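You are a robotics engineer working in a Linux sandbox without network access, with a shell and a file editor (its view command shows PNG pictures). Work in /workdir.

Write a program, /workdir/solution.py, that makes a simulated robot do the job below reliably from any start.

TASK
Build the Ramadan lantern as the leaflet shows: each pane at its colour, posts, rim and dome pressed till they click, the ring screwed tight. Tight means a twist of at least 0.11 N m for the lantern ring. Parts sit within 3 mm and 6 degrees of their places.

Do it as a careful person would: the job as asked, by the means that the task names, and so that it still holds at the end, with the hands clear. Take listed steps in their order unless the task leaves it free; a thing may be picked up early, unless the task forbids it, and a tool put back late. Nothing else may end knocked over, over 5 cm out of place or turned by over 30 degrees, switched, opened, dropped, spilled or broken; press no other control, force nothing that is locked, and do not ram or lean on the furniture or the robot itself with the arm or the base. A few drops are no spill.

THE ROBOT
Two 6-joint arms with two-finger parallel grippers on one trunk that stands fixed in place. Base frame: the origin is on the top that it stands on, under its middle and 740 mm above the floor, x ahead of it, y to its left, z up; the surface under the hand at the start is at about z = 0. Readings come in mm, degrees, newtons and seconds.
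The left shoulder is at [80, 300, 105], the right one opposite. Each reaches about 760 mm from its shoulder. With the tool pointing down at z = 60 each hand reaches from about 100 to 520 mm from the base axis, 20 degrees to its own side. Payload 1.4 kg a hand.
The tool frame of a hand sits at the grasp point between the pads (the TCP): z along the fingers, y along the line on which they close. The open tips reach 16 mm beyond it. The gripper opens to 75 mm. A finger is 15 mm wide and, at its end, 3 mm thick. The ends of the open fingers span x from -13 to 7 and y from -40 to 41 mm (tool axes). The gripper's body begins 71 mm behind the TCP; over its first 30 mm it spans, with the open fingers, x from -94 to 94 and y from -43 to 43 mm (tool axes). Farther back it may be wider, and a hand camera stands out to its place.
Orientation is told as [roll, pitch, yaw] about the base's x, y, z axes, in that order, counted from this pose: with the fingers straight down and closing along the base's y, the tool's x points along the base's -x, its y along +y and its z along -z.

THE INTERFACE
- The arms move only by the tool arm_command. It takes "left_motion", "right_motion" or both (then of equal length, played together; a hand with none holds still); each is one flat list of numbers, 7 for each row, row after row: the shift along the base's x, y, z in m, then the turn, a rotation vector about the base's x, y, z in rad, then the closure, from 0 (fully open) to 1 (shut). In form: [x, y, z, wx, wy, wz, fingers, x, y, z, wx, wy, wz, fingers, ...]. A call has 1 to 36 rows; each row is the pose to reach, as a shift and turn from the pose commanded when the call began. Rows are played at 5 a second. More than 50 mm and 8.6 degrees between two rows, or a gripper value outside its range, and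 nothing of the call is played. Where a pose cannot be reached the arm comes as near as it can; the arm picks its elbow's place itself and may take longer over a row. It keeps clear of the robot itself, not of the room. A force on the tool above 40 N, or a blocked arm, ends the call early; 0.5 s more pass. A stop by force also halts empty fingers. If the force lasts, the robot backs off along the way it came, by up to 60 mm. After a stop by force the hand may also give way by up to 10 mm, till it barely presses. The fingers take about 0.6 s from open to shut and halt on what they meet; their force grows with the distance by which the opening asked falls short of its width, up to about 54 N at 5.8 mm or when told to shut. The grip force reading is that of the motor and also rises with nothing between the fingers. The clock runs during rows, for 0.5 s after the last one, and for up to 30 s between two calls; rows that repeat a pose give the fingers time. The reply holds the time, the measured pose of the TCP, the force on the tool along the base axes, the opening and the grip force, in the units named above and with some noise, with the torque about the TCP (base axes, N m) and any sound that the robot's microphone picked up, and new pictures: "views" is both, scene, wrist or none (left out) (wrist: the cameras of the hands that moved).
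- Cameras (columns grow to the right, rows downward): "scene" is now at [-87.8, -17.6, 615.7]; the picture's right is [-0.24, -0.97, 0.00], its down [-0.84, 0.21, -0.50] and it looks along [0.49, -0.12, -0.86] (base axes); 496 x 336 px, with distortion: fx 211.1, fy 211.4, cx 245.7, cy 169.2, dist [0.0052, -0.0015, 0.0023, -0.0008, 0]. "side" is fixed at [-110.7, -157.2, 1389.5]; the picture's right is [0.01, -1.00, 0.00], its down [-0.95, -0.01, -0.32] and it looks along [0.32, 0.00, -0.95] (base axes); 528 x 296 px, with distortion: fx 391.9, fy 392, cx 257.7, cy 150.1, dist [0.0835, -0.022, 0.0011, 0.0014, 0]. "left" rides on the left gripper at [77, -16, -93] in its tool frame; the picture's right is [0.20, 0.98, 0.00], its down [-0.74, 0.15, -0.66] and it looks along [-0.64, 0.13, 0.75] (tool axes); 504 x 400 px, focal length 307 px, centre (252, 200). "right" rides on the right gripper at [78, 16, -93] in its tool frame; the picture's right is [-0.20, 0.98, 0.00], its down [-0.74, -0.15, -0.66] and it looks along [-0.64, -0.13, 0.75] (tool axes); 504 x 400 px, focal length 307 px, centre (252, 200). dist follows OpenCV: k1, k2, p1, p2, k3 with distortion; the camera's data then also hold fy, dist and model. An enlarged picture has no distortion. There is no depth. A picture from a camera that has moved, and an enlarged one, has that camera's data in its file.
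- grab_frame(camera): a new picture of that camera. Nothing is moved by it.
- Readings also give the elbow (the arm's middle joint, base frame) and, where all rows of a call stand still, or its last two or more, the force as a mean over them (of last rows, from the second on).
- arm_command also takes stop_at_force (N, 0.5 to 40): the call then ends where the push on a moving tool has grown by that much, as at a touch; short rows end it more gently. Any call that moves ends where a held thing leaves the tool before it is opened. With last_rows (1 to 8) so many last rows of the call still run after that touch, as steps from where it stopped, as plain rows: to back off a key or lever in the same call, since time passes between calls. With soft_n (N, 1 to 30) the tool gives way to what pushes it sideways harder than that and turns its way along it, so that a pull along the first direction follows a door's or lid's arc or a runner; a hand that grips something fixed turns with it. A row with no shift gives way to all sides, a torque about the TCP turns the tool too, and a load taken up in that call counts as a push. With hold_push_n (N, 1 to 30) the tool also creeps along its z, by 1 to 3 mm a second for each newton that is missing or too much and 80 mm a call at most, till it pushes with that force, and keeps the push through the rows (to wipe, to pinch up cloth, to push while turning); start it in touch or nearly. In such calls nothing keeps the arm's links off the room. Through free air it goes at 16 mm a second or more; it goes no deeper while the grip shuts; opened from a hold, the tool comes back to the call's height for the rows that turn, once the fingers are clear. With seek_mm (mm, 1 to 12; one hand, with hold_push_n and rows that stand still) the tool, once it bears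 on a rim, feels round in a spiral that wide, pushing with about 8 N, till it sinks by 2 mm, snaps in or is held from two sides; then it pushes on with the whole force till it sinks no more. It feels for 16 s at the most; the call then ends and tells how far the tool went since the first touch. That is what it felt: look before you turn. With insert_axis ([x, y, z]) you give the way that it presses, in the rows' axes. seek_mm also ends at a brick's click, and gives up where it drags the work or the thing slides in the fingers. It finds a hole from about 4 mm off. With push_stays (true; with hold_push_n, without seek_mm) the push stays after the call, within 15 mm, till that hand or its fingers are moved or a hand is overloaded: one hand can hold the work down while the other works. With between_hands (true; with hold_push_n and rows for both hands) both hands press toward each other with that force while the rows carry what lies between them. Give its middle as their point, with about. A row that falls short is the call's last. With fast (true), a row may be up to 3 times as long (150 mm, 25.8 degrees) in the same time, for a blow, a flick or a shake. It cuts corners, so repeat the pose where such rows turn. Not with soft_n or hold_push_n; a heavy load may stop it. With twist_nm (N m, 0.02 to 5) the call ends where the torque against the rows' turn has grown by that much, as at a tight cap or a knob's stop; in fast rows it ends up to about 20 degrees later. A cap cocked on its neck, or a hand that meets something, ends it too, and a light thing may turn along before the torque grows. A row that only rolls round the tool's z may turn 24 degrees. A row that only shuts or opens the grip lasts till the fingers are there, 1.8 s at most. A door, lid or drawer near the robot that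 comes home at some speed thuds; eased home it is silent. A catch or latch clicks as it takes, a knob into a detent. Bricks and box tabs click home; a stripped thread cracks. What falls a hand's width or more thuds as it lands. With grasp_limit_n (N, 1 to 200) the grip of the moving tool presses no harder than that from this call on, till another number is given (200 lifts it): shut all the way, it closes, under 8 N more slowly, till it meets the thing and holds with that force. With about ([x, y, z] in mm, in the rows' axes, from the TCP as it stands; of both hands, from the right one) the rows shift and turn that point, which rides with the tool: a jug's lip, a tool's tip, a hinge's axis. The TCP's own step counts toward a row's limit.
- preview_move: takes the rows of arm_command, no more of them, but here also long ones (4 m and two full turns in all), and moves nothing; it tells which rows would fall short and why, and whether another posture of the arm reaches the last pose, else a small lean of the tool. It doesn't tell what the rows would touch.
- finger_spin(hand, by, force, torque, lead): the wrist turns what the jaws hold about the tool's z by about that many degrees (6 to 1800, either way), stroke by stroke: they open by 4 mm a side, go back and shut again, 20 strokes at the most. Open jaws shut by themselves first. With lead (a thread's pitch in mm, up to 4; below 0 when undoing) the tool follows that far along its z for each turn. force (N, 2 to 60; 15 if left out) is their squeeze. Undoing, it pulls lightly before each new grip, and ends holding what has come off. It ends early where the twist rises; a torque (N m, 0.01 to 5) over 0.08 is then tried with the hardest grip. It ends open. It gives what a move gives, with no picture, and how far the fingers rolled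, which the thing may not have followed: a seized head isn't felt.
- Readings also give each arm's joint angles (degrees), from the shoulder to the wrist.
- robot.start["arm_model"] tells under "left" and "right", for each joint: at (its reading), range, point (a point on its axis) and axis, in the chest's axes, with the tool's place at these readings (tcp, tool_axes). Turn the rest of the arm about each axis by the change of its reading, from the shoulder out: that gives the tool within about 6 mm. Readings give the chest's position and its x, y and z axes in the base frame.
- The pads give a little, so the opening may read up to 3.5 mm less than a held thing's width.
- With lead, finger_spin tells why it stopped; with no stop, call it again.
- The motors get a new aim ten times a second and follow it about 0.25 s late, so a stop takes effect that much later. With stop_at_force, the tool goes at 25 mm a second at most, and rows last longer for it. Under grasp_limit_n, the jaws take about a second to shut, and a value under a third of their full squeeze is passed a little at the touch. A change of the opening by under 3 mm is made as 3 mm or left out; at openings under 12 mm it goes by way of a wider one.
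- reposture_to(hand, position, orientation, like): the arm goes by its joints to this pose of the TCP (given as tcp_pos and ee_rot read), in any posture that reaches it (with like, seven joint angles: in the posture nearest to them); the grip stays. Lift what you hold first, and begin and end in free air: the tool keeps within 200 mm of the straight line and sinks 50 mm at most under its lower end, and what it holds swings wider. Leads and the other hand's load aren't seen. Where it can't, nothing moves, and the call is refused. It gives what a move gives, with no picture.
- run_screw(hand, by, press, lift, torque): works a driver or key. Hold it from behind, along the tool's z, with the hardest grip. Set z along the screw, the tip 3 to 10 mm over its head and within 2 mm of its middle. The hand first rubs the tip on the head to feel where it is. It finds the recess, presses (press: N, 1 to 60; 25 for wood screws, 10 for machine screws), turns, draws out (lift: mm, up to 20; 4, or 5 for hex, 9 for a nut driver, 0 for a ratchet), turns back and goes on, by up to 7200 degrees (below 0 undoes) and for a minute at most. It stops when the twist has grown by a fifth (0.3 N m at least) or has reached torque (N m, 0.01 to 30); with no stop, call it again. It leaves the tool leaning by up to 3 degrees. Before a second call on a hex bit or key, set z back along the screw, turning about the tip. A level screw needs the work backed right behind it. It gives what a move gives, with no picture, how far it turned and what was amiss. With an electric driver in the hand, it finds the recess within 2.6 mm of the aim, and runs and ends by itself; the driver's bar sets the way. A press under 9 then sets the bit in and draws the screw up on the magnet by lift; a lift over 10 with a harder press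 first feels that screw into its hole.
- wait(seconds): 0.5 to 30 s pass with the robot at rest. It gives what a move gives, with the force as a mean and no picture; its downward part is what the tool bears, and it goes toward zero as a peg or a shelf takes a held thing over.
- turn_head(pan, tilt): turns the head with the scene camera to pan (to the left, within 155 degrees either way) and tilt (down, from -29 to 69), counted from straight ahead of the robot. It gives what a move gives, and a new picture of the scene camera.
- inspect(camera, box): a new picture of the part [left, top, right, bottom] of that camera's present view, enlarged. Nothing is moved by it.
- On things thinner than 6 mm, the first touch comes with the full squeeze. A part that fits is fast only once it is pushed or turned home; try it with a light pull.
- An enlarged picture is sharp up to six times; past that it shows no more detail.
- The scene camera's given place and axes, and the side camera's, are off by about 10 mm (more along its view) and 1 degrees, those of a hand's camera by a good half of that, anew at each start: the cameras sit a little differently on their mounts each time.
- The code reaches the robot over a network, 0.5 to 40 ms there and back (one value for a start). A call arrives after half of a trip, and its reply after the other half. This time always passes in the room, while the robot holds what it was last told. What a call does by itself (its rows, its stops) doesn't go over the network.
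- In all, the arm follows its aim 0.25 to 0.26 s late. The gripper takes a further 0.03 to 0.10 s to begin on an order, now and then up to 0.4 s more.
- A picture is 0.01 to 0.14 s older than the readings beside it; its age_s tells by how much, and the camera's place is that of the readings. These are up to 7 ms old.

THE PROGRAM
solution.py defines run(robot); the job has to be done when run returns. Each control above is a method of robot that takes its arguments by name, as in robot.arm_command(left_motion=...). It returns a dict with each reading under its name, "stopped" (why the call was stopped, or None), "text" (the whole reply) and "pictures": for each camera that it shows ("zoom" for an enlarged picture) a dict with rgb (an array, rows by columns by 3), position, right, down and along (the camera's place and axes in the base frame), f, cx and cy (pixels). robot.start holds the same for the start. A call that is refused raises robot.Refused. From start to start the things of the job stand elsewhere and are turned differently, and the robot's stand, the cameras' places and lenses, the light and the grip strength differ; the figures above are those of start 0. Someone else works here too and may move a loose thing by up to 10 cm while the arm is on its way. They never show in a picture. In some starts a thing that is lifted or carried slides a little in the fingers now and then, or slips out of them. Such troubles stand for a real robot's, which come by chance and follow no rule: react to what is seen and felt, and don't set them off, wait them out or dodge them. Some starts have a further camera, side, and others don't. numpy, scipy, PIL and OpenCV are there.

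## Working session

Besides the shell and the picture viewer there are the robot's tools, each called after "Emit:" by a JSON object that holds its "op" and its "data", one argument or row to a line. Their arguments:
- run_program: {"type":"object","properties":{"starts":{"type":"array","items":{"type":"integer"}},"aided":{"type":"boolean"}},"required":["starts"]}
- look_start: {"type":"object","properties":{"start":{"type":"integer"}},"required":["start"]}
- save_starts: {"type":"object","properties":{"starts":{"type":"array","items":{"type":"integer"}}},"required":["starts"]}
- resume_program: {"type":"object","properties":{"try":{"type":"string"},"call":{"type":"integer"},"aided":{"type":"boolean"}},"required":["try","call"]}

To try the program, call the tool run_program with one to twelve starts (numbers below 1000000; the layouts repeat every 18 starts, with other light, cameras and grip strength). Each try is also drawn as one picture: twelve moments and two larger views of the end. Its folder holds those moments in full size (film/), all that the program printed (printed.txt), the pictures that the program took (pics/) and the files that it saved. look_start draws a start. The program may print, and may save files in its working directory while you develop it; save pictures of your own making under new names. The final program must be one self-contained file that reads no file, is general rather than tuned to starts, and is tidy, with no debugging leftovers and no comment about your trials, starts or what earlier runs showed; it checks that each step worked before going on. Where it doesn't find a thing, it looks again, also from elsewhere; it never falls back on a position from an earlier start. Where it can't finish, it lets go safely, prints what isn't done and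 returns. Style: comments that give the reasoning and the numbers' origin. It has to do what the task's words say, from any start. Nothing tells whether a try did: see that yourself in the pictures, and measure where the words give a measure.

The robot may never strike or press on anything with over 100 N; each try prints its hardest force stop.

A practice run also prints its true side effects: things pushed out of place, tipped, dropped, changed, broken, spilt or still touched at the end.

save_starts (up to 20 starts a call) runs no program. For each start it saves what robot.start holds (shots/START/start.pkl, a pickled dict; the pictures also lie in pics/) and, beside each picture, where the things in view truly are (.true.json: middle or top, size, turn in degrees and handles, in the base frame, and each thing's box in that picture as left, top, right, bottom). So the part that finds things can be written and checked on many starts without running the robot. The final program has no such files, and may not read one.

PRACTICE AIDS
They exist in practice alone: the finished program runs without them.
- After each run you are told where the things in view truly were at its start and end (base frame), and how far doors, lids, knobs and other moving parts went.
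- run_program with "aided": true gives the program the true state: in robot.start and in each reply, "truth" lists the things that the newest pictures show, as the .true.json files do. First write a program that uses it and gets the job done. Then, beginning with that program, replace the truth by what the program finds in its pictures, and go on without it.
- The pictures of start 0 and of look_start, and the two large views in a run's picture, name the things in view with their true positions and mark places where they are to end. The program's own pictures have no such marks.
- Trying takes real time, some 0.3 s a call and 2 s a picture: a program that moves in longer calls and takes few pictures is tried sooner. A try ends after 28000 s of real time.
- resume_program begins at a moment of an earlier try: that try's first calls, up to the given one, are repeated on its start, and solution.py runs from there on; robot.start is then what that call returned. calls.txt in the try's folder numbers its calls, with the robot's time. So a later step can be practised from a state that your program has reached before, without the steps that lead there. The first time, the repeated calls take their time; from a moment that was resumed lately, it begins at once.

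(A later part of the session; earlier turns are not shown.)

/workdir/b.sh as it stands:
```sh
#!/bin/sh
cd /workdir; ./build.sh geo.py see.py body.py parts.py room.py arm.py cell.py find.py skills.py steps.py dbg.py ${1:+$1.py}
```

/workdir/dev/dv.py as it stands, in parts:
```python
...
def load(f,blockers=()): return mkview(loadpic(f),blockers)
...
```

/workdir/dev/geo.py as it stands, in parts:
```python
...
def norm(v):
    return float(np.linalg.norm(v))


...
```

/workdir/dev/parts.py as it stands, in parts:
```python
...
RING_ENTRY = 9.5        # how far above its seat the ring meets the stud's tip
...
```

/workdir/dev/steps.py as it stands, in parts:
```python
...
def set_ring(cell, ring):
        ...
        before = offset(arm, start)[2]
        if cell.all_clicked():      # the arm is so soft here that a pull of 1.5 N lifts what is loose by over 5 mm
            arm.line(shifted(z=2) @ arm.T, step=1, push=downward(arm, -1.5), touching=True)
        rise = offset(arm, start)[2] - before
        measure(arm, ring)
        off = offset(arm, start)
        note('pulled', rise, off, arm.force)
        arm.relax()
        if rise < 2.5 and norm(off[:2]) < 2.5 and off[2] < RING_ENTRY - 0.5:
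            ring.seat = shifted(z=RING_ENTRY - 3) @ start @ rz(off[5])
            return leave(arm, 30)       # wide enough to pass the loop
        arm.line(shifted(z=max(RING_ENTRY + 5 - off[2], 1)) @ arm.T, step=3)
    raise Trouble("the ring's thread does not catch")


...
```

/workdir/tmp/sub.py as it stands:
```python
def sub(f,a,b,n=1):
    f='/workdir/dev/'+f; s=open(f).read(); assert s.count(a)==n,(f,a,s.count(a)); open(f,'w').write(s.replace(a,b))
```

```bash
cd /workdir && awk '/===== set_part dome 0/,/ stroke 1 /' runs/059_start1064/log.txt | grep -E "=====|peck|rub|press|bear|HEARD|TROUBLE|LEFT|hover|on stud|pulled|turned|closed|lifted|candidate" | cut -c1-200
```

```text
c701 ===== set_part dome 0 968.10 
c714 closed 22.70 59.00 
c715 TROUBLE dome the right arm fell short: stopped in row 9 (right hand): the held thing left the tool; the commanded pose is now the measured one follow:988 < line:1031 < grab:1669 < fetch:2216 < se
c715 ===== set_part dome 1 985.00 
c728 candidate dome 0.48 0.90 208 
c740 closed 22.90 58.80 
c741 lifted 22.90 
c752 hover 3.36 [0.55 0.68 1.87 0.24 -0.49 0.24] 
c757 hover 1.88 [1.91 0.64 0.97 0.05 -0.31 0.01] 
c758 peck [0 0.] 5.75 [0.6 0.1 -3 0 -0.3 -0.] [0.8 1.8 1.1] 
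c759 press 4 False [2.1 -0.5 2.8 0.1 -1.1 -0.1] [1.8 1.7 5.5] 22.90 
c760 press 12 False [6.4 -0.6 6.2 0.4 -3.1 -0.2] [0.7 0.7 13.8] 22.90 
c764 press 20 False [2.4 -1.4 2.3 0.6 -2.1 0.1] [0.5 1.8 20.4] 22.90 
c768 press 27 True [6.9 -0.8 -0.6 0.7 -2.5 0.1] [0.9 3 25.4] 22.90 
c774 LEFT dome [0.23 -0.07 -0.43 0.31 -0.32 -0.] 0.57 250 
c774 ===== set_part crown 0 1048.30 
c786 closed 30.20 58.70 
c787 lifted 30.20 
c796 hover 2.76 [-0.2 -0.65 0 -0.13 0.05 0.02] 
c797 peck [0 0.] 3.78 [0.58 1.12 -0.94 0.27 -0.8 0.36] [0.8 0.3 1.3] 
c803 LEFT crown [-0.26 0.56 0.44 -0.3 -0.39 -0.46] 0.83 119 
c803 ===== set_part ring 0 1089.90 
c815 closed 20.90 58.90 
c816 lifted 20.90 
c831 closed 21.00 58.90 
c832 lifted 21.00 
c844 hover 3.61 [2.1 -0.7 -0.1 -0.1 0.1 -0.4] 
c849 hover 2.28 [0.06 0.46 -1.08 -0.23 0.26 0.] 
c854 on stud [-1.1 -1.4 9.1 2.4 -1.3 0.3] [1.1 2.7 3.3] 
c858 turned [0.1 -0.5 6.8 0.5 0.2 -44.9] 
c863 pulled -0.30 [-1.5 -2 5.7 -2.1 1.4 -45.8] [2.4 4.5 -3.8] 
c874 hover 5.54 [-0 0.8 -2.1 -0.4 -0.1 0.2] 
c882 hover 4.22 [-2.2 -0.3 -0.5 -0 0 0.1] 
c890 hover 7.03 [0.03 0.47 -1.13 -0.23 0.54 -0.07] 
c895 on stud [-1.3 -1.7 7.3 0.7 -0.7 -0.3] [1.1 1.2 3.9] 
c899 turned [0.6 -0.2 1.1 0.3 0.1 -45.1] 
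c904 pulled -1.39 [-1.7 -3 3.9 -0.8 0.8 -46.1] [1.3 -0.9 -4.7] 
c915 hover 7.13 [0.49 -1 1.47 0.06 -0.07 -0.17] 
c922 hover 3.85 [0.53 0.16 -0.43 -0.17 0.22 -0.07] 
c930 hover 3.86 [1.03 -0.62 -0.86 -0.03 0.03 -0.16] 
c935 on stud [0.9 -3.1 4.3 -1.3 -0.1 -0.4] [0.7 3.2 3.7] 
c939 turned [0.2 -1.6 0.3 0.3 -0 -44.8] 
c944 pulled -2.72 [-1 -2.9 4.1 -1.4 1 -45.5] [2.8 1.4 -4.6] 
c955 hover 5.37 [0.42 -0.25 -1.24 -0.01 0.01 -0.25] 
c963 hover 6.34 [-0.18 -0.57 1.2 0.11 -0.22 0.09] 
c971 hover 3.83 [0.51 0.36 -0.07 0.13 0.27 -0.13] 
c976 on stud [-2.8 -1.6 6.4 0.2 -0.6 0.3] [0.7 0.9 2.7] 
c980 turned [-3.8 1.6 4.4 0 -0 -43.9] 
c985 pulled 12.03 [-6.7 3.6 17.9 0.9 -0.2 -43.8] [1.2 0.2 -0.7] 
c996 hover 5.66 [-2.2 -1.1 0 0.5 -0.3 0.1] 
c1002 TROUBLE ring the ring is not seen in the hand see_held:1830 < hover:1846 < set_ring:2365 < set_part:2586 < guarded:2707 
c1002 ===== set_part ring 1 1437.40 
c1021 hover 2.24 [1.57 0.32 -1.55 -0.22 0.01 -0.05] 
c1026 on stud [0.9 -1 3.5 1.1 1.1 -0.4] [0.5 0.3 3.4] 
c1030 turned [1.2 -1.5 2.9 0.2 0.8 -45.4] 
c1035 pulled -0.20 [-1.1 -3.2 4.5 -1.9 0.8 -46.4] [3.6 3.4 -4.8] 
c1046 hover 6.55 [-1.3 0.1 3.3 0.3 -0.3 0.] 
c1054 hover 4.16 [-1.33 -0.91 1.29 0.51 -0.3 0.15] 
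c1062 hover 6.62 [0.2 -0.6 3.7 0.5 -0.9 -0.1] 
c1067 on stud [-1.5 -0.1 7.6 0.4 -0.8 0.1] [0.4 0 3.] 
c1071 turned [-2.3 0.9 2.2 0.4 0 -44.7] 
c1076 pulled 1.72 [-7.2 -3 11.3 2.8 -0 -45.2] [0.6 -0.2 -1.6] 
c1087 hover 5.98 [0.53 -0.24 0.54 0.11 -0.06 0.02] 
c1095 hover 1.77 [0.29 -0.59 -1.37 -0.37 0.12 -0.03] 
c1100 on stud [-2.4 0.3 7.8 1.5 -0.4 -0.1] [0.5 1 4.3] 
c1103 TROUBLE ring the right arm fell short: stopped in row 6 (right hand): the held thing left the tool; the commanded pose is now the measured one follow:988 < line:1031 < set_ring:2375 < set_part:2
c1103 ===== set_part ring 2 1651.60 
c1110 LEFT ring [-0.3 -0.1 2.5 0.2 -0.6 30.2] 0.86 324 
```

```bash
cd /workdir && python3 - <<'E'
import glob,re,numpy as np
for d in sorted(glob.glob('runs/05[1379]_start*')):
    out=[]
    try: L=open(d+'/log.txt').read().split('\n')
    except: continue
    for l in L:
        if ' pulled ' in l:
            v=[float(x) for x in re.findall(r'-?\d+\.?\d*(?:e-?\d+)?',l.split('pulled')[1])]
            out.append('r%.1f lat%.1f z%.1f F%.1f'%(v[0],np.hypot(v[1],v[2]),v[3],v[9]))
    print(d[5:], ' | '.join(out))
E
```

```text
051_start1012 r-2.0 lat1.8 z6.8 F-4.1
051_start1016 r-0.6 lat0.1 z7.2 F-3.6
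051_start1027 r-1.3 lat0.3 z6.4 F-4.1
051_start1028 
051_start1030 r-2.5 lat0.5 z7.3 F-4.0
051_start1031 r-2.1 lat0.6 z6.9 F-3.6
051_start1032 r-1.0 lat0.7 z6.7 F-4.4
051_start1033 r-1.3 lat0.2 z6.8 F-3.3
051_start1034 r-0.8 lat1.0 z6.7 F-3.6
051_start1035 r-0.5 lat0.9 z7.3 F-5.0
051_start1036 r-2.3 lat0.6 z7.2 F-4.2
051_start1037 
053_start1028 r-3.4 lat0.8 z6.0 F-4.4
053_start1037 r-1.2 lat0.6 z7.4 F-4.0
053_start1038 r-0.4 lat0.5 z6.4 F-4.3
053_start1039 
053_start1040 r-1.0 lat1.7 z5.2 F-3.9
053_start1041 r0.5 lat0.6 z7.0 F-3.9
053_start1042 r-0.6 lat1.9 z6.8 F-3.8
053_start1043 r-1.7 lat0.7 z7.1 F-4.2
053_start1044 r-2.1 lat0.5 z6.6 F-4.6
053_start1045 r-1.0 lat0.3 z6.5 F-3.3
053_start1047 r-0.9 lat0.3 z7.2 F-4.7
053_start1049 r-1.2 lat0.3 z6.2 F-4.2
057_start1046 r-3.2 lat0.4 z6.4 F-4.3
057_start1048 r-3.2 lat0.4 z7.3 F-4.3
057_start1050 
057_start1051 r-1.9 lat0.4 z7.2 F-4.3
057_start1052 r-0.9 lat1.0 z7.1 F-2.8
057_start1053 r-2.5 lat0.3 z7.4 F-3.6
057_start1054 r-3.1 lat0.9 z7.0 F-4.8
057_start1055 r-2.1 lat0.5 z6.8 F-5.1
057_start1056 r-0.8 lat0.4 z8.4 F-3.4
057_start1057 r0.1 lat1.4 z6.8 F-5.6
057_start1058 r-0.3 lat0.4 z6.8 F-4.6
057_start1059 r0.4 lat0.6 z5.8 F-4.4
059_start1050 r-0.5 lat0.3 z6.7 F-3.6
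059_start1060 r-0.3 lat1.1 z7.1 F-3.7
059_start1061 r-2.1 lat0.1 z6.7 F-3.1
059_start1062 r-1.1 lat0.3 z6.4 F-4.3
059_start1063 r-1.1 lat0.3 z6.1 F-4.1
059_start1064 r-0.3 lat2.5 z5.7 F-3.8 | r-1.4 lat3.4 z3.9 F-4.7 | r-2.7 lat3.1 z4.1 F-4.6 | r12.0 lat7.6 z17.9 F-0.7 | r-0.2 lat3.4 z4.5 F-4.8 | r1.7 lat7.8 z11.3 F-1.6
059_start1065 r-0.6 lat1.2 z7.2 F-5.2
059_start1066 r-2.6 lat0.3 z7.2 F-3.9
059_start1067 r-0.8 lat0.4 z7.2 F-3.5
059_start1069 r-0.8 lat0.9 z6.5 F-3.8
059_start1070 r-0.6 lat0.4 z6.8 F-2.8
059_start1071 r9.8 lat6.1 z21.1 F-1.9 | r-0.9 lat0.9 z6.4 F-3.1
```

```bash
cd /workdir && python3 - <<'E'
import sys; sys.path.insert(0,'tmp')
from sub import sub
sub('steps.py',"if rise < 2.5 and norm(off[:2]) < 2.5 and off[2] < RING_ENTRY - 0.5:","if rise < 2.5 and norm(off[:2]) < 4.5 and off[2] < RING_ENTRY - 0.5:")
E
cat dev/arm.py; grep -E "^c72[0-3] " runs/059_start1071/log.txt | cut -c1-400; grep -E "^ *72[0-3]\b" runs/059_start1071/calls.txt | cut -c1-500;  grep -E "^c?72[0-3]\b" runs/059_start1071/joints.txt | cut -c1-400
```

```text
# ---------------------------------------------------------------- driving a soft arm
# Both figures were read off the arm: the stiffness from how far it trails under a known push, the
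# friction from how far a command has to reverse before a joint follows.

STIFFNESS = np.array([80.0, 80, 80, 10, 10, 10])        # N m per rad
FRICTION = np.array([0.3, 0.5, 0.55, 0.45, 0.42, 0.35])     # degrees
# What is wrong with an arm's readings, as first guess and spread: each joint's offset and play
# (degrees), its flex (degrees per N m), and the camera's seat (mm, degrees).
ERRORS = np.r_[[0.0] * 6, [0.13] * 6, [0, 0.07, 0.03, 0.4, 0.6, 0], [0.0] * 6]
SPREAD = np.r_[[1.5] * 3, [3.0] * 3, [0.08] * 6, [0.01, 0.04, 0.04, 0.2, 0.2, 0.2], [6.0] * 3, [1.0] * 3]
MASSES = ((1, 1.2, (0, 0, 170)), (2, 0.9, (-50, 0, 140)), (3, 0.45, (0, 0, 60)), (5, 0.9, (-35, 0, -110)))


def torques(hand, q, link, point, force):
    """The torque (N m) at each joint from a force (N) on a point of this link."""
    frames = links(hand, q)
    at = frames[link] @ np.r_[point, 1.0]
    return np.stack([np.sum(f[..., :3, axis] * np.cross(at[..., :3] - f[..., :3, 3], force), -1) * (j <= link)
                     for j, (f, axis) in enumerate(zip(frames[:5] + frames[4:5], (2, 1, 1, 1, 0, 2)))], -1) / 1000


def weight_torques(hand, q):
    return sum(torques(hand, q, link, point, -9.81 * mass * Z) for link, mass, point in MASSES)


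def misreading(errors, lag, load):
    """True minus read joint angles; lag (-1 to 1) tells to which side each joint's play is taken up."""
    return errors[:6] - errors[6:12] * lag + errors[12:18] * load


def camera_pose(pic):
    return pose(Rot.from_matrix(np.array([pic['right'], pic['down'], pic['along']]).T).as_matrix(), pic['position'])


class Arm:
    """One arm. All poses and joint angles that go in or come out are true ones, not readings."""

    def __init__(self, cell, hand):
        self.cell, self.hand, self.other = cell, hand, None
        self.errors, self.slack = ERRORS.copy(), 20.0
        self.lag, self.side, self.sag, self.free_sag = np.zeros((4, 6))
        self.closure, self.push, self.shoulder = 0.0, np.zeros(6), np.array([60, 300 * SIDE[hand], 0])
        self.held = self.grip = self.held_width = None      # what it holds, the pose of that in the tool, the opening
        self.manner = self.planned = None       # the kind of grasp that it holds it with, and the grasp as it was meant
        self.station = PARKED       # the posture in which it waits while the other arm works
        self.balked = np.zeros((0, 6))      # postures beyond which it would not go
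        self.take(cell.robot.start)
        self.aim = fk(hand, self.q)
        self.mount = inv(self.aim) @ camera_pose(cell.robot.start['pictures'][hand])

    def take(self, reply):
        roll, pitch, yaw = reply[self.hand + '_ee_rot']
        self.q = ik(self.hand, shifted(*reply[self.hand + '_tcp_pos']) @ rz(yaw) @ ry(pitch) @ rx(roll) @ DOWN)
        self.width = float(reply[self.hand + '_width'])
        self.force, self.torque = (np.array(reply.get(self.hand + key, np.zeros(3)), float)
                                   for key in ('_contact_force', '_ft_torque'))

    @property
    def joints(self):
        return self.q + misreading(self.errors, self.lag, weight_torques(self.hand, self.q) - self.push)

    @property
    def T(self):
        return fk(self.hand, self.joints)

    def camera(self, joints, errors=None):
        return fk(self.hand, joints) @ self.mount @ small((self.errors if errors is None else errors)[18:])

    def margin(self, joints):
        return margin(joints - self.errors[:6])

    def hold(self, thing, grip):
        self.held, self.grip, self.held_width = thing, grip, self.width

    def load(self):
        return np.c_[apply(self.grip, self.held.skin), np.zeros(len(self.held.skin))] if self.held else None

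    def balls(self, joints):
        centres, radii = arm_balls(self.hand, joints, self.width, self.load())
        return centres[0], radii + self.slack

    def torques(self, wrench, point=(0, 0, 0)):
        """The joint torques that put this force (N) and moment (N m), in base axes, on a point of the tool."""
        force, moment = np.asarray(wrench[:3], float), np.asarray(wrench[3:], float)
        moment = moment + np.cross(self.T[:3, :3] @ point, force) / 1000
        return np.r_[force / 1000, moment] @ jacobian(self.hand, self.joints)

    def wrench(self, point=(0, 0, 0)):
        """The force and moment that the joints' springs now put on a point of the tool, beyond their friction."""
        lead = ik(self.hand, self.aim) - self.q - self.sag - FRICTION * self.side
        return np.linalg.solve(np.array([self.torques(w, point) for w in np.eye(6)]).T, np.radians(lead) * STIFFNESS)

    def relax(self, rows=4, push=np.zeros(6)):
        """Take the push off, or down to this one, where the tool stands."""
        self.follow([self.joints] * rows, push=np.linspace(self.push, push, rows + 1)[1:], touching=True)

    def command(self, motion, **options):
        """Send rows to the arm. Returns None, or why they fell short."""
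        reply = self.cell.call('arm_command', **{self.hand + '_motion': motion}, **options)
        if reply['stopped'] or 'out of reach' in reply['text']:
            # The command has been cut back to somewhere unknown. The force reading tells how far it leads.
            lead = np.degrees(self.torques(-np.r_[self.force, self.torque]) / STIFFNESS) * (not reply['stopped'])
            self.aim, self.push = fk(self.hand, self.q + lead), np.zeros(6)
            return reply['stopped'] or 'out of reach'

    def follow(self, path, push=0.0, rest=2, touching=False, leeway=0.8, **options):
        """Play a path of postures, one to a row.

        The command runs ahead of each joint by its friction and by the sag that was last seen in free air.
        push holds joint torques to exert, for all rows or for each: it is asked for as a lead on the springs."""
        path = np.atleast_2d(path)
        push = np.broadcast_to(push, path.shape)
        sides = [self.side]
        for step in np.diff(np.vstack([self.joints, path]), axis=0):
            sides.append(np.clip(sides[-1] + step / 0.08, -1, 1))
        sides = np.array(sides[1:])
        reads = path - misreading(self.errors, sides, weight_torques(self.hand, path) - push)
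        orders = reads + FRICTION * sides + self.sag + np.degrees(push / STIFFNESS)
        orders = np.clip(orders, LIMITS[:, 0] + 0.5, LIMITS[:, 1] - 0.5)
        rows = [ik(self.hand, self.aim)]
        for order in orders:
            parts = int(stride(self.hand, np.array([rows[-1], order]))[0] / 40) + 1
            rows += list(np.linspace(rows[-1], order, parts + 1)[1:])
        rows = fk(self.hand, np.array(rows[1:] + rows[-1:] * rest))
        before = self.q
        for batch in np.array_split(rows, math.ceil(len(rows) / 36)):
            motion = [float(x) for T in batch for x in
                      (*(T[:3, 3] - self.aim[:3, 3]) / 1000, *turn_between(self.aim, T), self.closure)]
            self.aim = batch[-1]
            why = self.command(motion, **options)
            if why:
                if why == 'out of reach' or 'blocked' in why and not touching:
                    self.balked = np.vstack([self.balked, self.joints])
                raise Stopped('the %s arm fell short: %s' % (self.hand, why))
        # The motors went along the plan, bent so that it ends where they were read; the play trails them.
        went = reads + (self.q - reads[-1]) * np.linspace(0, 1, len(reads) + 1)[1:, None]
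        for step in np.diff(np.vstack([before, went]), axis=0):
            self.lag = np.clip(self.lag + step / np.maximum(self.errors[6:12], 0.03), -1, 1)
        self.side, self.push = sides[-1], push[-1]
        if not touching:
            self.sag = np.clip(orders[-1] - self.q - FRICTION * self.side, self.free_sag - leeway, self.free_sag + leeway)

    def travel(self, goal, parking=False):
        """Go to a posture or pose by a free way, slowly where it is tight and at the way's corners."""
        goal = goal if goal.ndim == 1 else ik(self.hand, goal)
        if self.margin(goal) < 0:
            raise Trouble('the %s arm cannot reach its goal' % self.hand)
        if arms_apart(self, np.linspace(self.joints, goal, 8)[1:]).min() < 25 and not parking:
            self.other.park()
        way, path = route(self, goal), []
        for a, b in zip(way, way[1:]):
            postures, along = leg(self.hand, a, b, 6.0)
            speed = np.minimum(0.6 * clearance(self, postures), 0.7 * np.minimum(along, along[-1] - along))
            rows = np.r_[0, np.cumsum(np.diff(along) / np.clip(speed[1:] + 5, 6, 36))]
            share = np.interp(np.linspace(0, rows[-1], int(rows[-1]) + 2)[1:], rows, np.linspace(0, 1, len(rows)))
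            path += list(a + share[:, None] * (b - a))
        self.follow(path, leeway=2.0)
        # The joints sag by a degree at most. Any more means that the robot has shifted its command.
        self.sag = self.free_sag = np.clip(self.sag, -1, 1)
        self.aim = fk(self.hand, self.q + FRICTION * self.side + self.sag)

    def park(self):
        if np.abs(self.joints - self.station).max() > 6:
            self.travel(self.station, parking=True)

    def line(self, *goals, step=5.0, push=0.0, **options):
        """Move the tool straight from pose to pose, so many mm to a row, while the push changes evenly."""
        poses = [self.T]
        for goal in goals:
            start = poses[-1]
            shift, spin = goal[:3, 3] - start[:3, 3], turn_between(start, goal)
            n = int(max(norm(shift), 100 * norm(spin)) / step) + 1
            poses += [pose(turn(spin * k / n) @ start[:3, :3], start[:3, 3] + shift * k / n) for k in range(1, n + 1)]
        path = ik(self.hand, np.array(poses[1:]))
        if self.margin(path).min() < -2:
            raise Trouble('the %s arm cannot follow a straight line there' % self.hand)
        self.follow(path, np.linspace(self.push, np.broadcast_to(push, 6), len(path) + 1)[1:], **options)

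    def settle(self, goal, point=(0, 0, 0), within=0.8, tries=3):
        """Correct in free air until this point of the tool is where the goal pose has it."""
        for k in range(tries):
            if norm(apply(self.T, point) - apply(goal, point)) < within:
                break
            self.line(goal, leeway=0.8 + 0.5 * k)       # it may have to push a loose pane aside

    def fingers(self, opening, gently=False):
        """Set the opening (mm; 0 squeezes, with 15 N if gently) while the arm's command stays as it is."""
        self.closure = float(np.clip(1 - opening / FULL_OPENING, 0, 1))
        self.command([0.0] * 6 + [self.closure], grasp_limit_n=15 if gently else 200)       # such a row waits for the fingers


c720 bear 19 False [-1.8 2.2 -3.9 0.5 -2.3 -1.9] -4.34 [0.1 -0.4 19.2] 75.00 
c721   TEXT ['heard: snap'] 
c721 bear 25 True [-0 3.2 -0.2 0.2 -2.1 -2.2] -0.27 [-1.7 -0.2 23.9] 75.00 
c722   TEXT ['stopped in row 1 (right hand): the force on the tool passed its limit at 40 N (the readings are from after the stop); the commanded pose is now the measured one'] 
c722 TROUBLE rim the right arm fell short: stopped in row 1 (right hand): the force on the tool passed its limit at 40 N (the readings are from after the stop); the commanded pose is now the measured one follow:988 < relax:949 < press_collar:2294 < set_rim:2327 < set_part:2586 < guarded:2707 
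c722 ===== set_part rim 1 1037.10 
720 1035.1 s arm_command
721 1036.4 s arm_command
722 1037.1 s arm_command
723 1039.5 s arm_command
720 -7.5 -29.4 122.2 71.4 -56.5 -56.4 60.9 11.2 85.7 64.0 10.9 30.7 14.3 75.0
721 -7.5 -29.4 122.3 71.3 -56.5 -56.4 61.0 11.2 86.6 63.4 11.0 31.0 14.3 75.0
722 -7.4 -29.5 122.3 71.3 -56.4 -56.2 61.0 10.8 86.7 62.6 11.7 31.0 14.3 74.7
723 -7.4 -29.4 122.3 71.3 -56.5 -56.4 60.5 11.9 81.5 70.3 11.7 32.1 14.3 74.7
```

```bash
cd /workdir && cat dev/sim.py; ls shots
```

```text
# Offline stand-in for the robot: kinematic arms with friction, flat-shaded pictures, crude contacts.
# usage: sim.py layout [seed] [key=value ...]
import sys, os, pickle, time
sys.path.insert(0, '/workdir')
src = open(os.environ.get('SOL', '/workdir/solution.py')).read()
exec(compile(src, 'solution.py', 'exec'))
RGB = dict(gold=(190, 137, 50), brass=(170, 122, 45), wood=(175, 127, 77), red=(190, 52, 45), green=(55, 135, 62), blue=(62, 92, 190), teal=(65, 128, 117),
           wax=(200, 177, 145), white=(235, 225, 205), paper=(185, 167, 146), gap=(40, 35, 30), bore=(25, 25, 22), dark=(38, 36, 34), wall=(160, 138, 115), table=(146, 140, 133), arm=(170, 165, 160))
def polys(q):
    if not hasattr(q, '_p'):
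        if q.normal is not None: fs = [(q.normal, q.points + 0.15 * q.normal)]
        else: fs = [(e[:3], q.points[np.abs(q.points @ e[:3] + e[3]) < 0.02]) for e in np.unique(q.faces.round(3), axis=0)] if False else [(e[:3], q.points[np.abs(q.points @ e[:3] + e[3]) < 0.03]) for e in q.faces]
        q._p = []
        for n, P in fs:
            if len(P) < 3: continue
            a = unit(P[0] - P.mean(0)); b = np.cross(n, a); q._p.append((n, P[np.argsort(np.arctan2((P - P.mean(0)) @ b, (P - P.mean(0)) @ a))]))
    return q._p
def render(T, f, c, size, items, rng):
    S = 2; W, H = size[0] * S, size[1] * S; f = f * S; c = (np.array(c) + 0.5) * S - 0.5
    zb = np.zeros((H, W), np.float32); im = np.zeros((H, W, 3), np.uint8); back = inv(T)
    gx, gy = ((np.arange(W) - c[0]) / f).astype(np.float32), ((np.arange(H) - c[1]) / f).astype(np.float32)
    light = back[:3, :3] @ unit((-0.4, 0.2, 1))
    for model, M in items:
        M = back @ M
        for q in model:
            P = apply(M, q.points)
            if P[:, 2].max() < 10: continue
            if P[:, 2].min() > 10:
                uv = c + f * P[:, :2] / P[:, 2:]
                if (uv.max(0) < 0).any() or uv[:, 0].min() > W or uv[:, 1].min() > H: continue
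            name = (q.colour or 'arm').split()[0]
            for n, P in polys(q):
                n, P = M[:3, :3] @ n, apply(M, P); d = n @ P[0]
                if d > -1e-3: continue
                if P[:, 2].min() < 10:
                    out = []
                    for a, b in zip(P, np.roll(P, -1, 0)):
                        if a[2] >= 10: out.append(a)
                        if (a[2] >= 10) != (b[2] >= 10): out.append(a + (b - a) * (10 - a[2]) / (b[2] - a[2]))
                    if len(out) < 3: continue
                    P = np.array(out)
                uv = c + f * P[:, :2] / P[:, 2:]
                lo, hi = np.clip(np.floor(uv.min(0)), 0, (W, H)).astype(int), np.clip(np.ceil(uv.max(0)) + 1, 0, (W, H)).astype(int)
                if (hi <= lo).any(): continue
                ring = np.roll(uv, -1, 0) - uv; sgn = np.sign(np.sum(uv[:, 0] * ring[:, 1] - uv[:, 1] * ring[:, 0])); ring = (ring * sgn).astype(np.float32)
                px, py = np.arange(lo[0], hi[0], dtype=np.float32), np.arange(lo[1], hi[1], dtype=np.float32)[:, None]
                m = np.ones((len(py), len(px)), bool)
                for p, e in zip(uv.astype(np.float32), ring): m &= e[0] * (py - p[1]) >= e[1] * (px - p[0]) - 1e-2
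                iz = (np.float32(n[0] / d) * gx[lo[0]:hi[0]] + np.float32(n[2] / d)) + np.float32(n[1] / d) * gy[lo[1]:hi[1], None]
                z = zb[lo[1]:hi[1], lo[0]:hi[0]]; m &= iz > z; z[m] = iz[m]
                im[lo[1]:hi[1], lo[0]:hi[0]][m] = np.clip(np.array(RGB[name]) * (1 if name in ('table', 'wall', 'paper') else 0.68 + 0.35 * max(n @ light, -0.3)), 0, 255)
    im = cv2.resize(im, tuple(size), interpolation=cv2.INTER_AREA)
    return np.clip(im + rng.normal(0, 1.5, im.shape), 0, 255).astype(np.uint8)
class Refused(Exception): pass
class Robot:
    Refused = Refused
    def __init__(s, layout, seed, opt):
        s.rng = rng = np.random.default_rng(seed); s.opt = opt; L = pickle.load(open('/workdir/tmp/layouts.pkl', 'rb'))[layout]
        s.start = st = pickle.load(open(f'/workdir/shots/{layout}/start.pkl', 'rb')); st.pop('truth', None); st['text'] = ''
        s.w = w = Cell(s); furnish(w); s.t = 0.0; s.head = camera_pose(st['pictures']['scene']); s.head_err = small(rng.normal(0, [5, 5, 9, .5, .5, .5]))
        s.marks = ('blue', 'red', 'green') * 2; w.base.model = base_model(s.marks); w.floor = 0
        for p, c in zip(w.parts_in(w.racks[0]), ('red', 'red', 'green', 'green', 'blue', 'blue')): p.model = pane_model(c); p.name = c + ' pane'
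        for t in w.things:
            if t.name in L: w.put(t, L[t.name].copy())
        a, b, c = L['walls']; w.walls = [Thing('wall', [Piece('wall', block((0, 400), (-1500, 1500), (0, 1500)))], rz(h) @ shifted(d)) for h, d in ((0, a), (90, b), (-90, -c))]
        s.table = [Piece('table', block((-300, 900), (-1000, 1000), (-20, 0)))]
        for arm in w.arms.values():
            arm.errors = ERRORS + SPREAD * rng.normal(0, 0.6, 24) * np.r_[[1] * 6, [0.3] * 12, [1] * 6]; arm.slack = 0; arm.cmd = arm.aim; arm.free = arm.q.copy(); arm.F = 0; arm.Mz = 0
        s.snapped, s.screw, s.hit, s.moved, s.grabs, s.slip = set(), None, {}, False, 0, None
    def say(s, *a):
        if 'note' in globals(): note('SIM', *a)
        s.said = getattr(s, 'said', 0) + 1
        if s.said < 12: print('   SIM %.0f' % s.t, *a)
    def seats(s, p):
        w = s.w
        if p.step is set_pane: return [rz(60 * k + 30) @ shifted(SLOT_OUT, 0, WELL_FLOOR) @ rz(90) for k in range(6)], BASE_TOP - WELL_FLOOR, (4, 2)
        if p.step is set_post: return [rz(60 * k) @ shifted(PIN_OUT, 0, BASE_TOP) for k in range(6)], 7.6, (2, 2)
        return [p.place], dict(candle=14, rim=8, dome=10, crown=21.5, ring=9.5)[p.name], (2.2, 2.2)
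    def support(s, p):
        """A frame, and the box in it to which the held part's origin is kept."""
        w = s.w; p.at = None; big = 1e3
        if p in w.parts:
            seats, entry, tol = s.seats(p)
            for seat in seats:
                S = w.base.T @ seat; off = (inv(S) @ p.T)[:3, 3]
                if norm(off[:2]) < 12 and off[2] > -12:
                    if abs(off[0]) < tol[0] + .5 and abs(off[1]) < tol[1]:
                        p.at = seat; floor = max(s.screw[0], 0) if p.name == 'ring' and s.screw else 6.5 if p.name == 'ring' else 1.0 * (p.clicks and p not in s.snapped)
                        lim = np.array([4.2 if p.step is set_pane else .5, .5]) if off[2] < entry - 1 else np.array([big, big])
                        return S, np.r_[-lim, floor], np.r_[lim, floor if p.name == 'ring' and s.screw else big]
                    return S, np.r_[-big, -big, entry - (2.2 if p.step is set_pane else 0)], np.full(3, big)
        return np.eye(4), np.r_[-big, -big, p.T[2, 3] - apply(p.T, p.points)[:, 2].min()], np.full(3, big)
    def step(s, arm, T, reply):
        w = s.w; cmd = ik(arm.hand, T) + [0, 0.3, 0.5, 0.2, 0, 0]; old = arm.free; was = arm.q
        arm.free = np.clip(arm.free, cmd - FRICTION, cmd + FRICTION); arm.lag = np.clip(arm.lag + (arm.free - old) / np.maximum(arm.errors[6:12], 0.03), -1, 1)
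        arm.q, arm.F, arm.Mz, p = arm.free, 0, 0, arm.held
        if p is None:
            rim = [t for t in w.parts if t.name == 'rim'][0]
            if rim.holder is w.base and len(w.parts_in(w.base)) and arm.width > 70:
                pt = np.array([4, 0, TIP]); want = arm.q; arm.q = was
                if norm(apply(inv(rim.T) @ arm.T, pt)[:2]) < 4:
                    for _ in range(4):
                        J = arm.torques(np.r_[Z, 0, 0, 0], pt); G = np.degrees(J / STIFFNESS); Jm = np.radians(J) * 1000
                        arm.F = max(0, (COLLAR_TOP - apply(inv(rim.T) @ arm.T, pt)[2] - Jm @ (want - arm.q)) / (Jm @ G))
                        JJ = np.array([arm.torques(np.r_[d, 0, 0, 0], pt) for d in np.eye(3)]); GG = np.degrees(JJ / STIFFNESS); M = np.radians(JJ) * 1000
                        if arm.F > 0: F = np.linalg.solve(M @ GG.T, np.r_[0, 0, COLLAR_TOP - apply(inv(rim.T) @ arm.T, pt)[2]] - M @ (want - arm.q)); arm.F = F[2]; arm.q = want + F @ GG
                        else: arm.q = want
                    if arm.F > 22 and rim not in s.snapped: s.snapped.add(rim); reply['heard'] = 'snap'
                else: arm.q = want
            return
        before = p.T
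        if p not in w.parts:
            if p is w.base or not s.opt.get('static'): w.put(p, level(arm.T @ arm.grip))
            return
        S, lo, hi = s.support(p); arm.q = was
        for _ in range(5):
            J = np.array([arm.torques(np.r_[d, 0, 0, 0], arm.grip[:3, 3]) for d in S[:3, :3].T]); G = np.degrees(J / STIFFNESS); Jm = np.radians(J) * 1000
            loose = apply(inv(S), (arm.T @ arm.grip)[:3, 3]) + Jm @ (arm.free - arm.q); C = Jm @ G.T; F = np.zeros(3)
            for _ in range(40):
                for i in range(3): x = loose[i] + C[i] @ F - C[i, i] * F[i]; F[i] = (np.clip(x, lo[i], hi[i]) - x) / C[i, i]
            arm.q = arm.free + F @ G
            if not F.any(): break
        arm.F = F[2]; p.T = arm.T @ arm.grip
        if True:
            if p.at is not None and p.clicks and p not in s.snapped and arm.F > dict(post=s.opt.get('postf', 7), rim=99, dome=24)[p.name]: s.snapped.add(p); reply['heard'] = 'snap'
        if p.name == 'ring' and p.at is not None:
            yaw = heading(p.T[:, 0]); turned = -wrap(yaw - heading(before[:, 0]))
            if s.screw: s.screw[0] -= turned / 360; arm.Mz = max(0, -s.screw[0]) * 360 * 0.016
            elif arm.F > 1.5 and turned > 2: s.screw = [s.opt.get('thread', 6.5)]
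            if s.screw: p.T = shifted(*apply(w.base.T, p.at[:3, 3] + Z * max(s.screw[0], 0))) @ rz(yaw)
    def close(s, arm, want, reply):
        w = s.w
        if arm.held and want > arm.width + 1:
            p, arm.held = arm.held, None
            if p in w.parts and arm.other.held is not p:
                if getattr(p, 'at', None) is not None:
                    rel = inv(w.base.T @ p.at) @ p.T; yaw = heading(rel[:, 0]); yaw -= wrap(yaw, 360 / (2 if len(p.alike) == 4 else len(p.alike))) * (len(p.alike) < 10 and p.name != 'ring')
                    if p.step is set_pane and s.marks[int(round((heading(p.at[:, 3]) - 30) / 60)) % 6] not in p.name: s.say('WRONG COLOUR')
                    w.set_in(p, w.base, p.at @ shifted(z=max(s.screw[0], 0) if p.name == 'ring' and s.screw else 0) @ rz(yaw))
                else: s.fall(p)
        if arm.held: return
        if want < arm.width - 0.5:
            back = inv(arm.T); best = None
            pad = np.array([(x, y, z) for x, z in ((6.5, 15.5), (2, 15), (-4, 15), (2, 12), (2, 8), (5, 3), (-8, 6), (5, -6), (-2, -5), (-14, 0)) for y in np.arange(-arm.width / 2, arm.width / 2, 0.2)])
            for t in w.parts + [w.base]:
                if t.T is None or norm(t.T[:3, 3] - arm.T[:3, 3]) > 130: continue
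                P = apply(inv(t.T) @ arm.T, pad).T; ins = np.min([q.gap(P) for q in t.lumps[int(t.name == "post" and t.T[2, 2] > .9 and arm.width < 10.5):]], 0) < 0.05
                if t is w.base: ins &= np.hypot(P[0], P[1]) > WELL_SIDE
                if ins.any(): best = (t, pad[ins, 1].min(), pad[ins, 1].max()); break
            if best and best[2] - best[1] > want:
                t, lo, hi = best
                if t.holder in w.racks and arm.T[2, 3] < 75: t = t.holder
                arm.width = max(hi - lo - 0.8, 1.8); arm.held = t; arm.grip = (np.eye(4) if t.name == 'ring' and s.screw else shifted(y=-(lo + hi) / 2)) @ back @ t.T; t.holder = None; s.grabs += 1
                if t.name == 'candle' and not arm.other.held:
                    z = arm.grip[:3, 2]; c = np.array([2, 0, 8]); arm.grip = pose(turn(np.cross(z, unit(z * (1, 0, 1))) * s.opt.get('flat', 1)), c) @ shifted(*-c) @ arm.grip; arm.width = 21 if s.opt.get('flat', 1) else arm.width
                if t.name in str(s.opt.get('drop', '')).replace('_', ' ') and t in w.parts: s.slip = ['drop', s.t + s.rng.uniform(2, 5)]; s.opt.pop('drop')
                elif s.rng.uniform() < s.opt.get('slide', 0) and t in w.parts and not s.screw: s.slip = ['slide', s.t + s.rng.uniform(1, 8)]
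                return
        arm.width = want
    def fall(s, p):
        w = s.w; low = apply(p.T, p.points)[:, 2].min(); p.inside = False
        if low < 3:
            k = np.argmin([min(angle((R @ A)[2, :3], p.T[2, :3]) for A in p.alike) for R in p.rests]); up = min((p.rests[k] @ A for A in p.alike), key=lambda R: angle(R[2, :3], p.T[2, :3]))
            yaw = turn_between(up, p.T); M = p.T[:3, :3] @ up[:3, :3].T; p.T = shifted(*apply(p.T, p.middle)[:2]) @ rz(heading(M[:, 0])) @ up; return
        rest = p.rests[-1]; at = apply(p.T, p.middle)
        for r in range(20, 400, 2):
            spot = np.r_[at[:2] + s.rng.normal(0, r / 2, 2), 0]
            if table_gaps(w, spot[None], [p])[0] > np.linalg.norm(apply(rest, p.points)[:, :2], axis=1).max() and spot[0] > 150: break
        p.T = shifted(*spot) @ rz(s.rng.uniform(0, 360)) @ rest; s.say('FELL', p.name, 'from %.0f' % low, spot.round(), rest[2, :3].round(1))
    def reply(s, **more):
        r = dict(time=s.t, stopped=None, text='', pictures={})
        for h, a in s.w.arms.items():
            T = fk(h, a.q); r[h + '_tcp_pos'] = T[:3, 3].round(1); r[h + '_ee_rot'] = Rot.from_matrix((T @ DOWN)[:3, :3]).as_euler('xyz', degrees=True).round(1)
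            r[h + '_width'] = round(a.width, 1); r[h + '_contact_force'] = [0, 0, a.F]; r[h + '_ft_torque'] = [0, 0, a.Mz + 0.03]; r[h + '_gripper_force'] = 0
        return {**r, **more}
    def arm_command(s, left_motion=None, right_motion=None, twist_nm=None, **k):
        w = s.w; arm = w.left if left_motion else w.right; rows = np.reshape(left_motion or right_motion, (-1, 7)); out = {}; start = arm.cmd
        if len(rows) > 36 or rows[:, 6].min() < 0 or rows[:, 6].max() > 1: raise Refused('rows')
        poses = [pose(turn(r[3:6]) @ start[:3, :3], start[:3, 3] + 1000 * r[:3]) for r in rows]
        for a, b in zip([start] + poses, poses):
            if norm((a - b)[:3, 3]) > 50 or np.degrees(norm(turn_between(a, b))) > 8.6: raise Refused('row too long')
        for i, (T, r) in enumerate(zip(poses, rows)):
            s.t += 0.2; arm.cmd = T; s.step(arm, T, out)
            want = 75 * (1 - r[6]); s.close(arm, want if len(rows) == 1 or want > arm.width else max(want, arm.width - 25), out)
            if s.slip and arm.held and s.t > s.slip[1] and getattr(arm.held, 'at', None) is None:
                if s.slip[0] == 'slide':
                    d = np.r_[s.rng.normal(0, 2), 0, abs(s.rng.normal(0, 2)), 0, s.rng.normal(0, 4), 0]; arm.grip = shifted(2, 0, 8) @ small(d) @ shifted(-2, 0, -8) @ arm.grip; s.say('SLID', d.round(1))
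                else: p, arm.held, arm.width = arm.held, None, 0.0; s.fall(p); out['stopped'] = 'the held thing left the tool'
                s.slip = None
            if arm.F > 40: out['stopped'] = 'force'
            if twist_nm and arm.Mz > twist_nm - 0.05: out['stopped'] = 'torque'
            if out.get('stopped'): arm.free = arm.q; arm.cmd = fk(arm.hand, arm.q); break
            if i % 2 == 0 or i == len(rows) - 1:
                centres, radii = arm_balls(arm.hand, arm.joints, arm.width, arm.load()); centres = centres[0].T.copy(); n = len(radii) - (len(arm.load()) if arm.held else 0)
                for t in w.obstacles():
                    if t is arm.held or t.holder and t.holder is arm.held: continue
                    g = np.full(len(radii), 0.0); t.narrow(g, centres, radii)
                    if arm.held and (t.holder is w.base or t is w.base or t in w.racks) and (getattr(arm.held, 'at', 0) is not None or t in w.racks or arm.held.T[2, 3] < 45): g = g[:n]
                    if g.min() < -1.5 and s.t > s.hit.get(t, -9) + 6 and not (t is w.base and arm.T[2, 3] < 60 and not w.parts_in(t)): s.hit[t] = s.t; s.say('HIT', arm.hand, t.name, '%.1f' % g.min(), 'ball', np.argmin(g), 'load' * int(np.argmin(g) >= n))
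                if (centres[2, ARM_BALLS:n] - radii[ARM_BALLS:n]).min() < -1.5: s.say('HIT table')
                if arms_apart(arm, arm.joints[None])[0] < -20: s.say('HIT other arm')
            name = str(s.opt.get('move', '')).replace('_', ' ')
            for t in w.things:
                if t.name == name and not s.moved and t.holder is None and not arm.held and 130 < norm(arm.T[:3, 3] - t.T[:3, 3]) < 190 and s.t > s.opt.get('after', 130):
                    for _ in range(99):
                        T2 = shifted(*s.rng.uniform(-70, 70, 2)) @ t.T
                        if table_gaps(w, T2[None, :3, 3] * (1, 1, 0), [t] + w.parts_in(t))[0] > t.radius + 5 and T2[0, 3] > 130 + t.radius: s.moved = True; s.say('MOVED', name, (T2 - t.T)[:2, 3].round()); w.put(t, T2); break
        s.t += 0.5
        return s.reply(**out)
    def picture(s, name, box):
        w = s.w; lens = s.start['pictures'][name]; H, W = lens['rgb'].shape[:2]; k = W / (box[2] - box[0]); size = (W, int(round(k * (box[3] - box[1]))))
        f, c = lens['f'] * k, ((lens['cx'] - box[0] + 0.5) * k - 0.5, (lens['cy'] - box[1] + 0.5) * k - 0.5)
        told = s.head if name == 'scene' else fk(name, w.arms[name].q) @ w.arms[name].mount; true = s.head @ s.head_err if name == 'scene' else w.camera(name)
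        items = [(s.table, np.eye(4))] + [(t.model, t.T) for t in w.walls + w.things if t.name != 'mast'] + [b for a in w.arms.values() for b in arm_blockers(a.hand, a.joints, a.width)[-1 if a.hand == name else 0:]]
        return dict(rgb=render(true, f, c, size, items, s.rng), position=told[:3, 3].round(2), right=told[:3, 0], down=told[:3, 1], along=told[:3, 2], f=f, cx=c[0], cy=c[1])
    def inspect(s, camera, box): return dict(text='', stopped=None, pictures={'zoom': s.picture(camera, box)})
    def turn_head(s, pan, tilt):
        s.head = shifted(-80, 0, 630) @ rz(pan) @ ry(90 + tilt) @ rz(-90); return s.reply(pictures={'scene': s.picture('scene', (0, 0, 496, 336))})
if __name__ == '__main__':
    layout, seed = int(sys.argv[1]), int(sys.argv[2]); opt = {}
    for a in sys.argv[3:]:
        k, v = a.split('='); opt[k] = float(v) if v.replace('.', '').isdigit() else v
    d = '/workdir/simruns/%d_%d' % (layout, seed); os.system('rm -rf %s; mkdir -p %s' % (d, d)); os.chdir(d); cv2.setNumThreads(1)
    robot = Robot(layout, seed, opt)
    if 'DBG' in globals(): DBG['draw'] = bool(opt.get('draw')); DBG['stop'] = opt.get('stop')
    if 'skip' in opt:       # begin with the first so many parts already built in
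        _order = in_order
        def in_order(cell):
            parts = _order(cell); w = robot.w
            for p in parts[:int(opt['skip'])]:
                twin = w.things[cell.things.index(p)]; cell.set_in(p, cell.base, p.place); p.clicked = p.clicks; cell.clicks += p.clicks
                seat = inv(w.base.T) @ p.T; seat = min(robot.seats(twin)[0], key=lambda S: norm((S - seat)[:3, 3])); w.set_in(twin, w.base, seat)
            return parts[int(opt['skip']):]
    run(robot)
    w = robot.w; print('RESULT', layout, seed, 'in base:', len(w.parts_in(w.base)), 'snapped', len(robot.snapped), 'twist', robot.screw and round(-robot.screw[0] * 360 * 0.016, 2))
0
1
10
11
12
13
14
15
16
17
2
3
4
5
6
7
8
9
```

```bash
cd /workdir && python3 - <<'E'
import pickle,json,glob,numpy as np
L=pickle.load(open('tmp/layouts.pkl','rb'))
print(L.keys(), L[0].keys() if 0 in L else '')
for k,v in L.items():
    print(k, v['walls'], 'leaflet',v['leaflet'][:2,3].round())
print({n:(np.round(T,2).tolist()) for n,T in L[0].items() if n in('ring',)})
for s in range(18):
    th={}
    for f in glob.glob(f'shots/{s}/pics/*.true.json'):
        for t in json.load(open(f))['things']: th.setdefault(t['name'].replace('lantern ',''),{})[tuple(t['centre'])]=t['yaw']
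    def one(n): 
        return '%4d %4d'%tuple(list(th[n])[0][:2]) if n in th else '   -    -'
    panes=np.array([c for n in th if 'pane' in n for c in th[n]]); posts=np.array(list(th.get('post',{})))
    print('%2d'%s,*[n[:4]+' '+one(n)+' |' for n in('base','candle','rim','dome','crown','ring','leaflet')],'panes',panes.mean(0)[:2].round(),list(th['red pane'].values())[0],'posts',posts.mean(0)[:2].round())
E
```

```text
dict_keys([0, 1, 2, 3, 4, 7, 8, 9, 10, 13, 15, 17]) dict_keys(['base', 'candle', 'rim', 'dome', 'crown', 'ring', 'pane rack', 'post rack', 'leaflet', 'walls'])
0 (np.float64(549.536083544725), np.float64(427.333815686931), np.float64(-695.9819240082626)) leaflet [ 431. -412.]
1 (np.float64(542.0606641566438), np.float64(430.40116126612355), np.float64(-720.15674722483)) leaflet [ 421. -460.]
2 (np.float64(547.6695750312182), np.float64(433.4461187305819), np.float64(-693.7800886500398)) leaflet [ 422. -410.]
3 (np.float64(549.0471961527224), np.float64(627.3926592155943), np.float64(-520.6131793822476)) leaflet [ 415. -261.]
4 (np.float64(547.2539865453077), np.float64(427.515772848177), np.float64(-697.4834064854326)) leaflet [ 431. -411.]
7 (np.float64(545.5028546781164), np.float64(429.7277936891308), np.float64(-702.0356218231473)) leaflet [ 427. -408.]
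8 (np.float64(548.5271523537109), np.float64(475.4848543327598), np.float64(-649.9111873766229)) leaflet [ 430. -359.]
9 (np.float64(545.54070038606), np.float64(423.1248614620498), np.float64(-677.6071737629421)) leaflet [ 422. -410.]
10 (np.float64(548.6502262735721), np.float64(464.88104907718247), np.float64(-619.6016792454583)) leaflet [ 425. -359.]
13 (np.float64(496.7986291853657), np.float64(473.66782487777294), np.float64(-656.97486346821)) leaflet [ 380. -363.]
15 (550, 482, -652) leaflet [ 426. -360.]
17 (np.float64(546.0832962830483), np.float64(429.05902293563173), np.float64(-697.7817558539654)) leaflet [ 430. -432.]
{'ring': [[0.99, 0.03, -0.13, 376.96], [0.13, -0.21, 0.97, -480.03], [0.0, -0.98, -0.21, 13.33], [0.0, 0.0, 0.0, 1.0]]}
 0 base  305 -109 | cand  269  176 | rim  195   69 | dome    -    - | crow  304 -291 | ring    -    - | leaf    -    - | panes [479. 203.] -7.0 posts [453. -60.]
 1 base  302 -129 | cand  433   89 | rim  288   89 | dome    -    - | crow  249 -297 | ring    -    - | leaf    -    - | panes [453. 243.] 2.0 posts [453. -60.]
 2 base  262 -160 | cand  375  224 | rim  278   38 | dome    -    - | crow  373 -533 | ring    -    - | leaf    -    - | panes [472. 198.] -3.0 posts [453. -60.]
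 3 base  257   16 | cand  284  441 | rim  230  259 | dome    -    - | crow  352 -250 | ring    -    - | leaf    -    - | panes [452. 399.] -11.0 posts [453. 140.]
 4 base  313 -123 | cand  408  395 | rim  219   78 | dome    -    - | crow  336 -607 | ring    -    - | leaf    -    - | panes [478. 204.] 2.0 posts [453. -60.]
 5 base  271 -156 | cand  120 -113 | rim  329   20 | dome    -    - | crow  268 -445 | ring    -    - | leaf    -    - | panes [456. 240.] 1.0 posts [453. -60.]
 6 base  268 -181 | cand  365  203 | rim  233   86 | dome    -    - | crow  366 -334 | ring    -    - | leaf    -    - | panes [460. 197.] 3.0 posts [457. -60.]
 7 base  240 -121 | cand  514  118 | rim  326   75 | dome    -    - | crow  359 -493 | ring    -    - | leaf    -    - | panes [448. 248.] 0.0 posts [453. -60.]
 8 base  333 -105 | cand  404  435 | rim  299  162 | dome    -    - | crow  308 -540 | ring    -    - | leaf    -    - | panes [453. 243.] 0.0 posts [453. -10.]
 9 base  333 -150 | cand  452  387 | rim  288   43 | dome    -    - | crow  361 -423 | ring    -    - | leaf    -    - | panes [458. 224.] 6.0 posts [453. -60.]
10 base  247 -101 | cand  515  198 | rim  279  132 | dome    -    - | crow  324 -412 | ring    -    - | leaf    -    - | panes [444. 270.] 5.0 posts [448.  -9.]
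11 base  290 -122 | cand  357  276 | rim  266   87 | dome    -    - | crow  332 -314 | ring    -    - | leaf    -    - | panes [452. 198.] 2.0 posts [453. -60.]
12 base  335 -110 | cand  337  400 | rim  295  138 | dome    -    - | crow  174 -211 | ring    -    - | leaf    -    - | panes [478. 248.] 10.0 posts [449.  -8.]
13 base  186  -69 | cand  310  -28 | rim  221  149 | dome    -    - | crow  310 -143 | ring    -    - | leaf    -    - | panes [376. 258.] -9.0 posts [443.  -9.]
14 base  289 -129 | cand  265  252 | rim  272  106 | dome    -    - | crow  329 -506 | ring    -    - | leaf    -    - | panes [470. 227.] 6.0 posts [453. -60.]
15 base  313  -78 | cand  509  359 | rim  335  100 | dome    -    - | crow  195 -419 | ring    -    - | leaf    -    - | panes [400. 307.] -22.0 posts [453. -10.]
16 base  330 -135 | cand  284  222 | rim  257   70 | dome    -    - | crow  286 -419 | ring    -    - | leaf    -    - | panes [455. 222.] -2.0 posts [449. -59.]
17 base  315 -125 | cand  518  267 | rim  189   49 | dome    -    - | crow  352 -279 | ring    -    - | leaf    -    - | panes [448. 240.] 1.0 posts [453. -60.]
```

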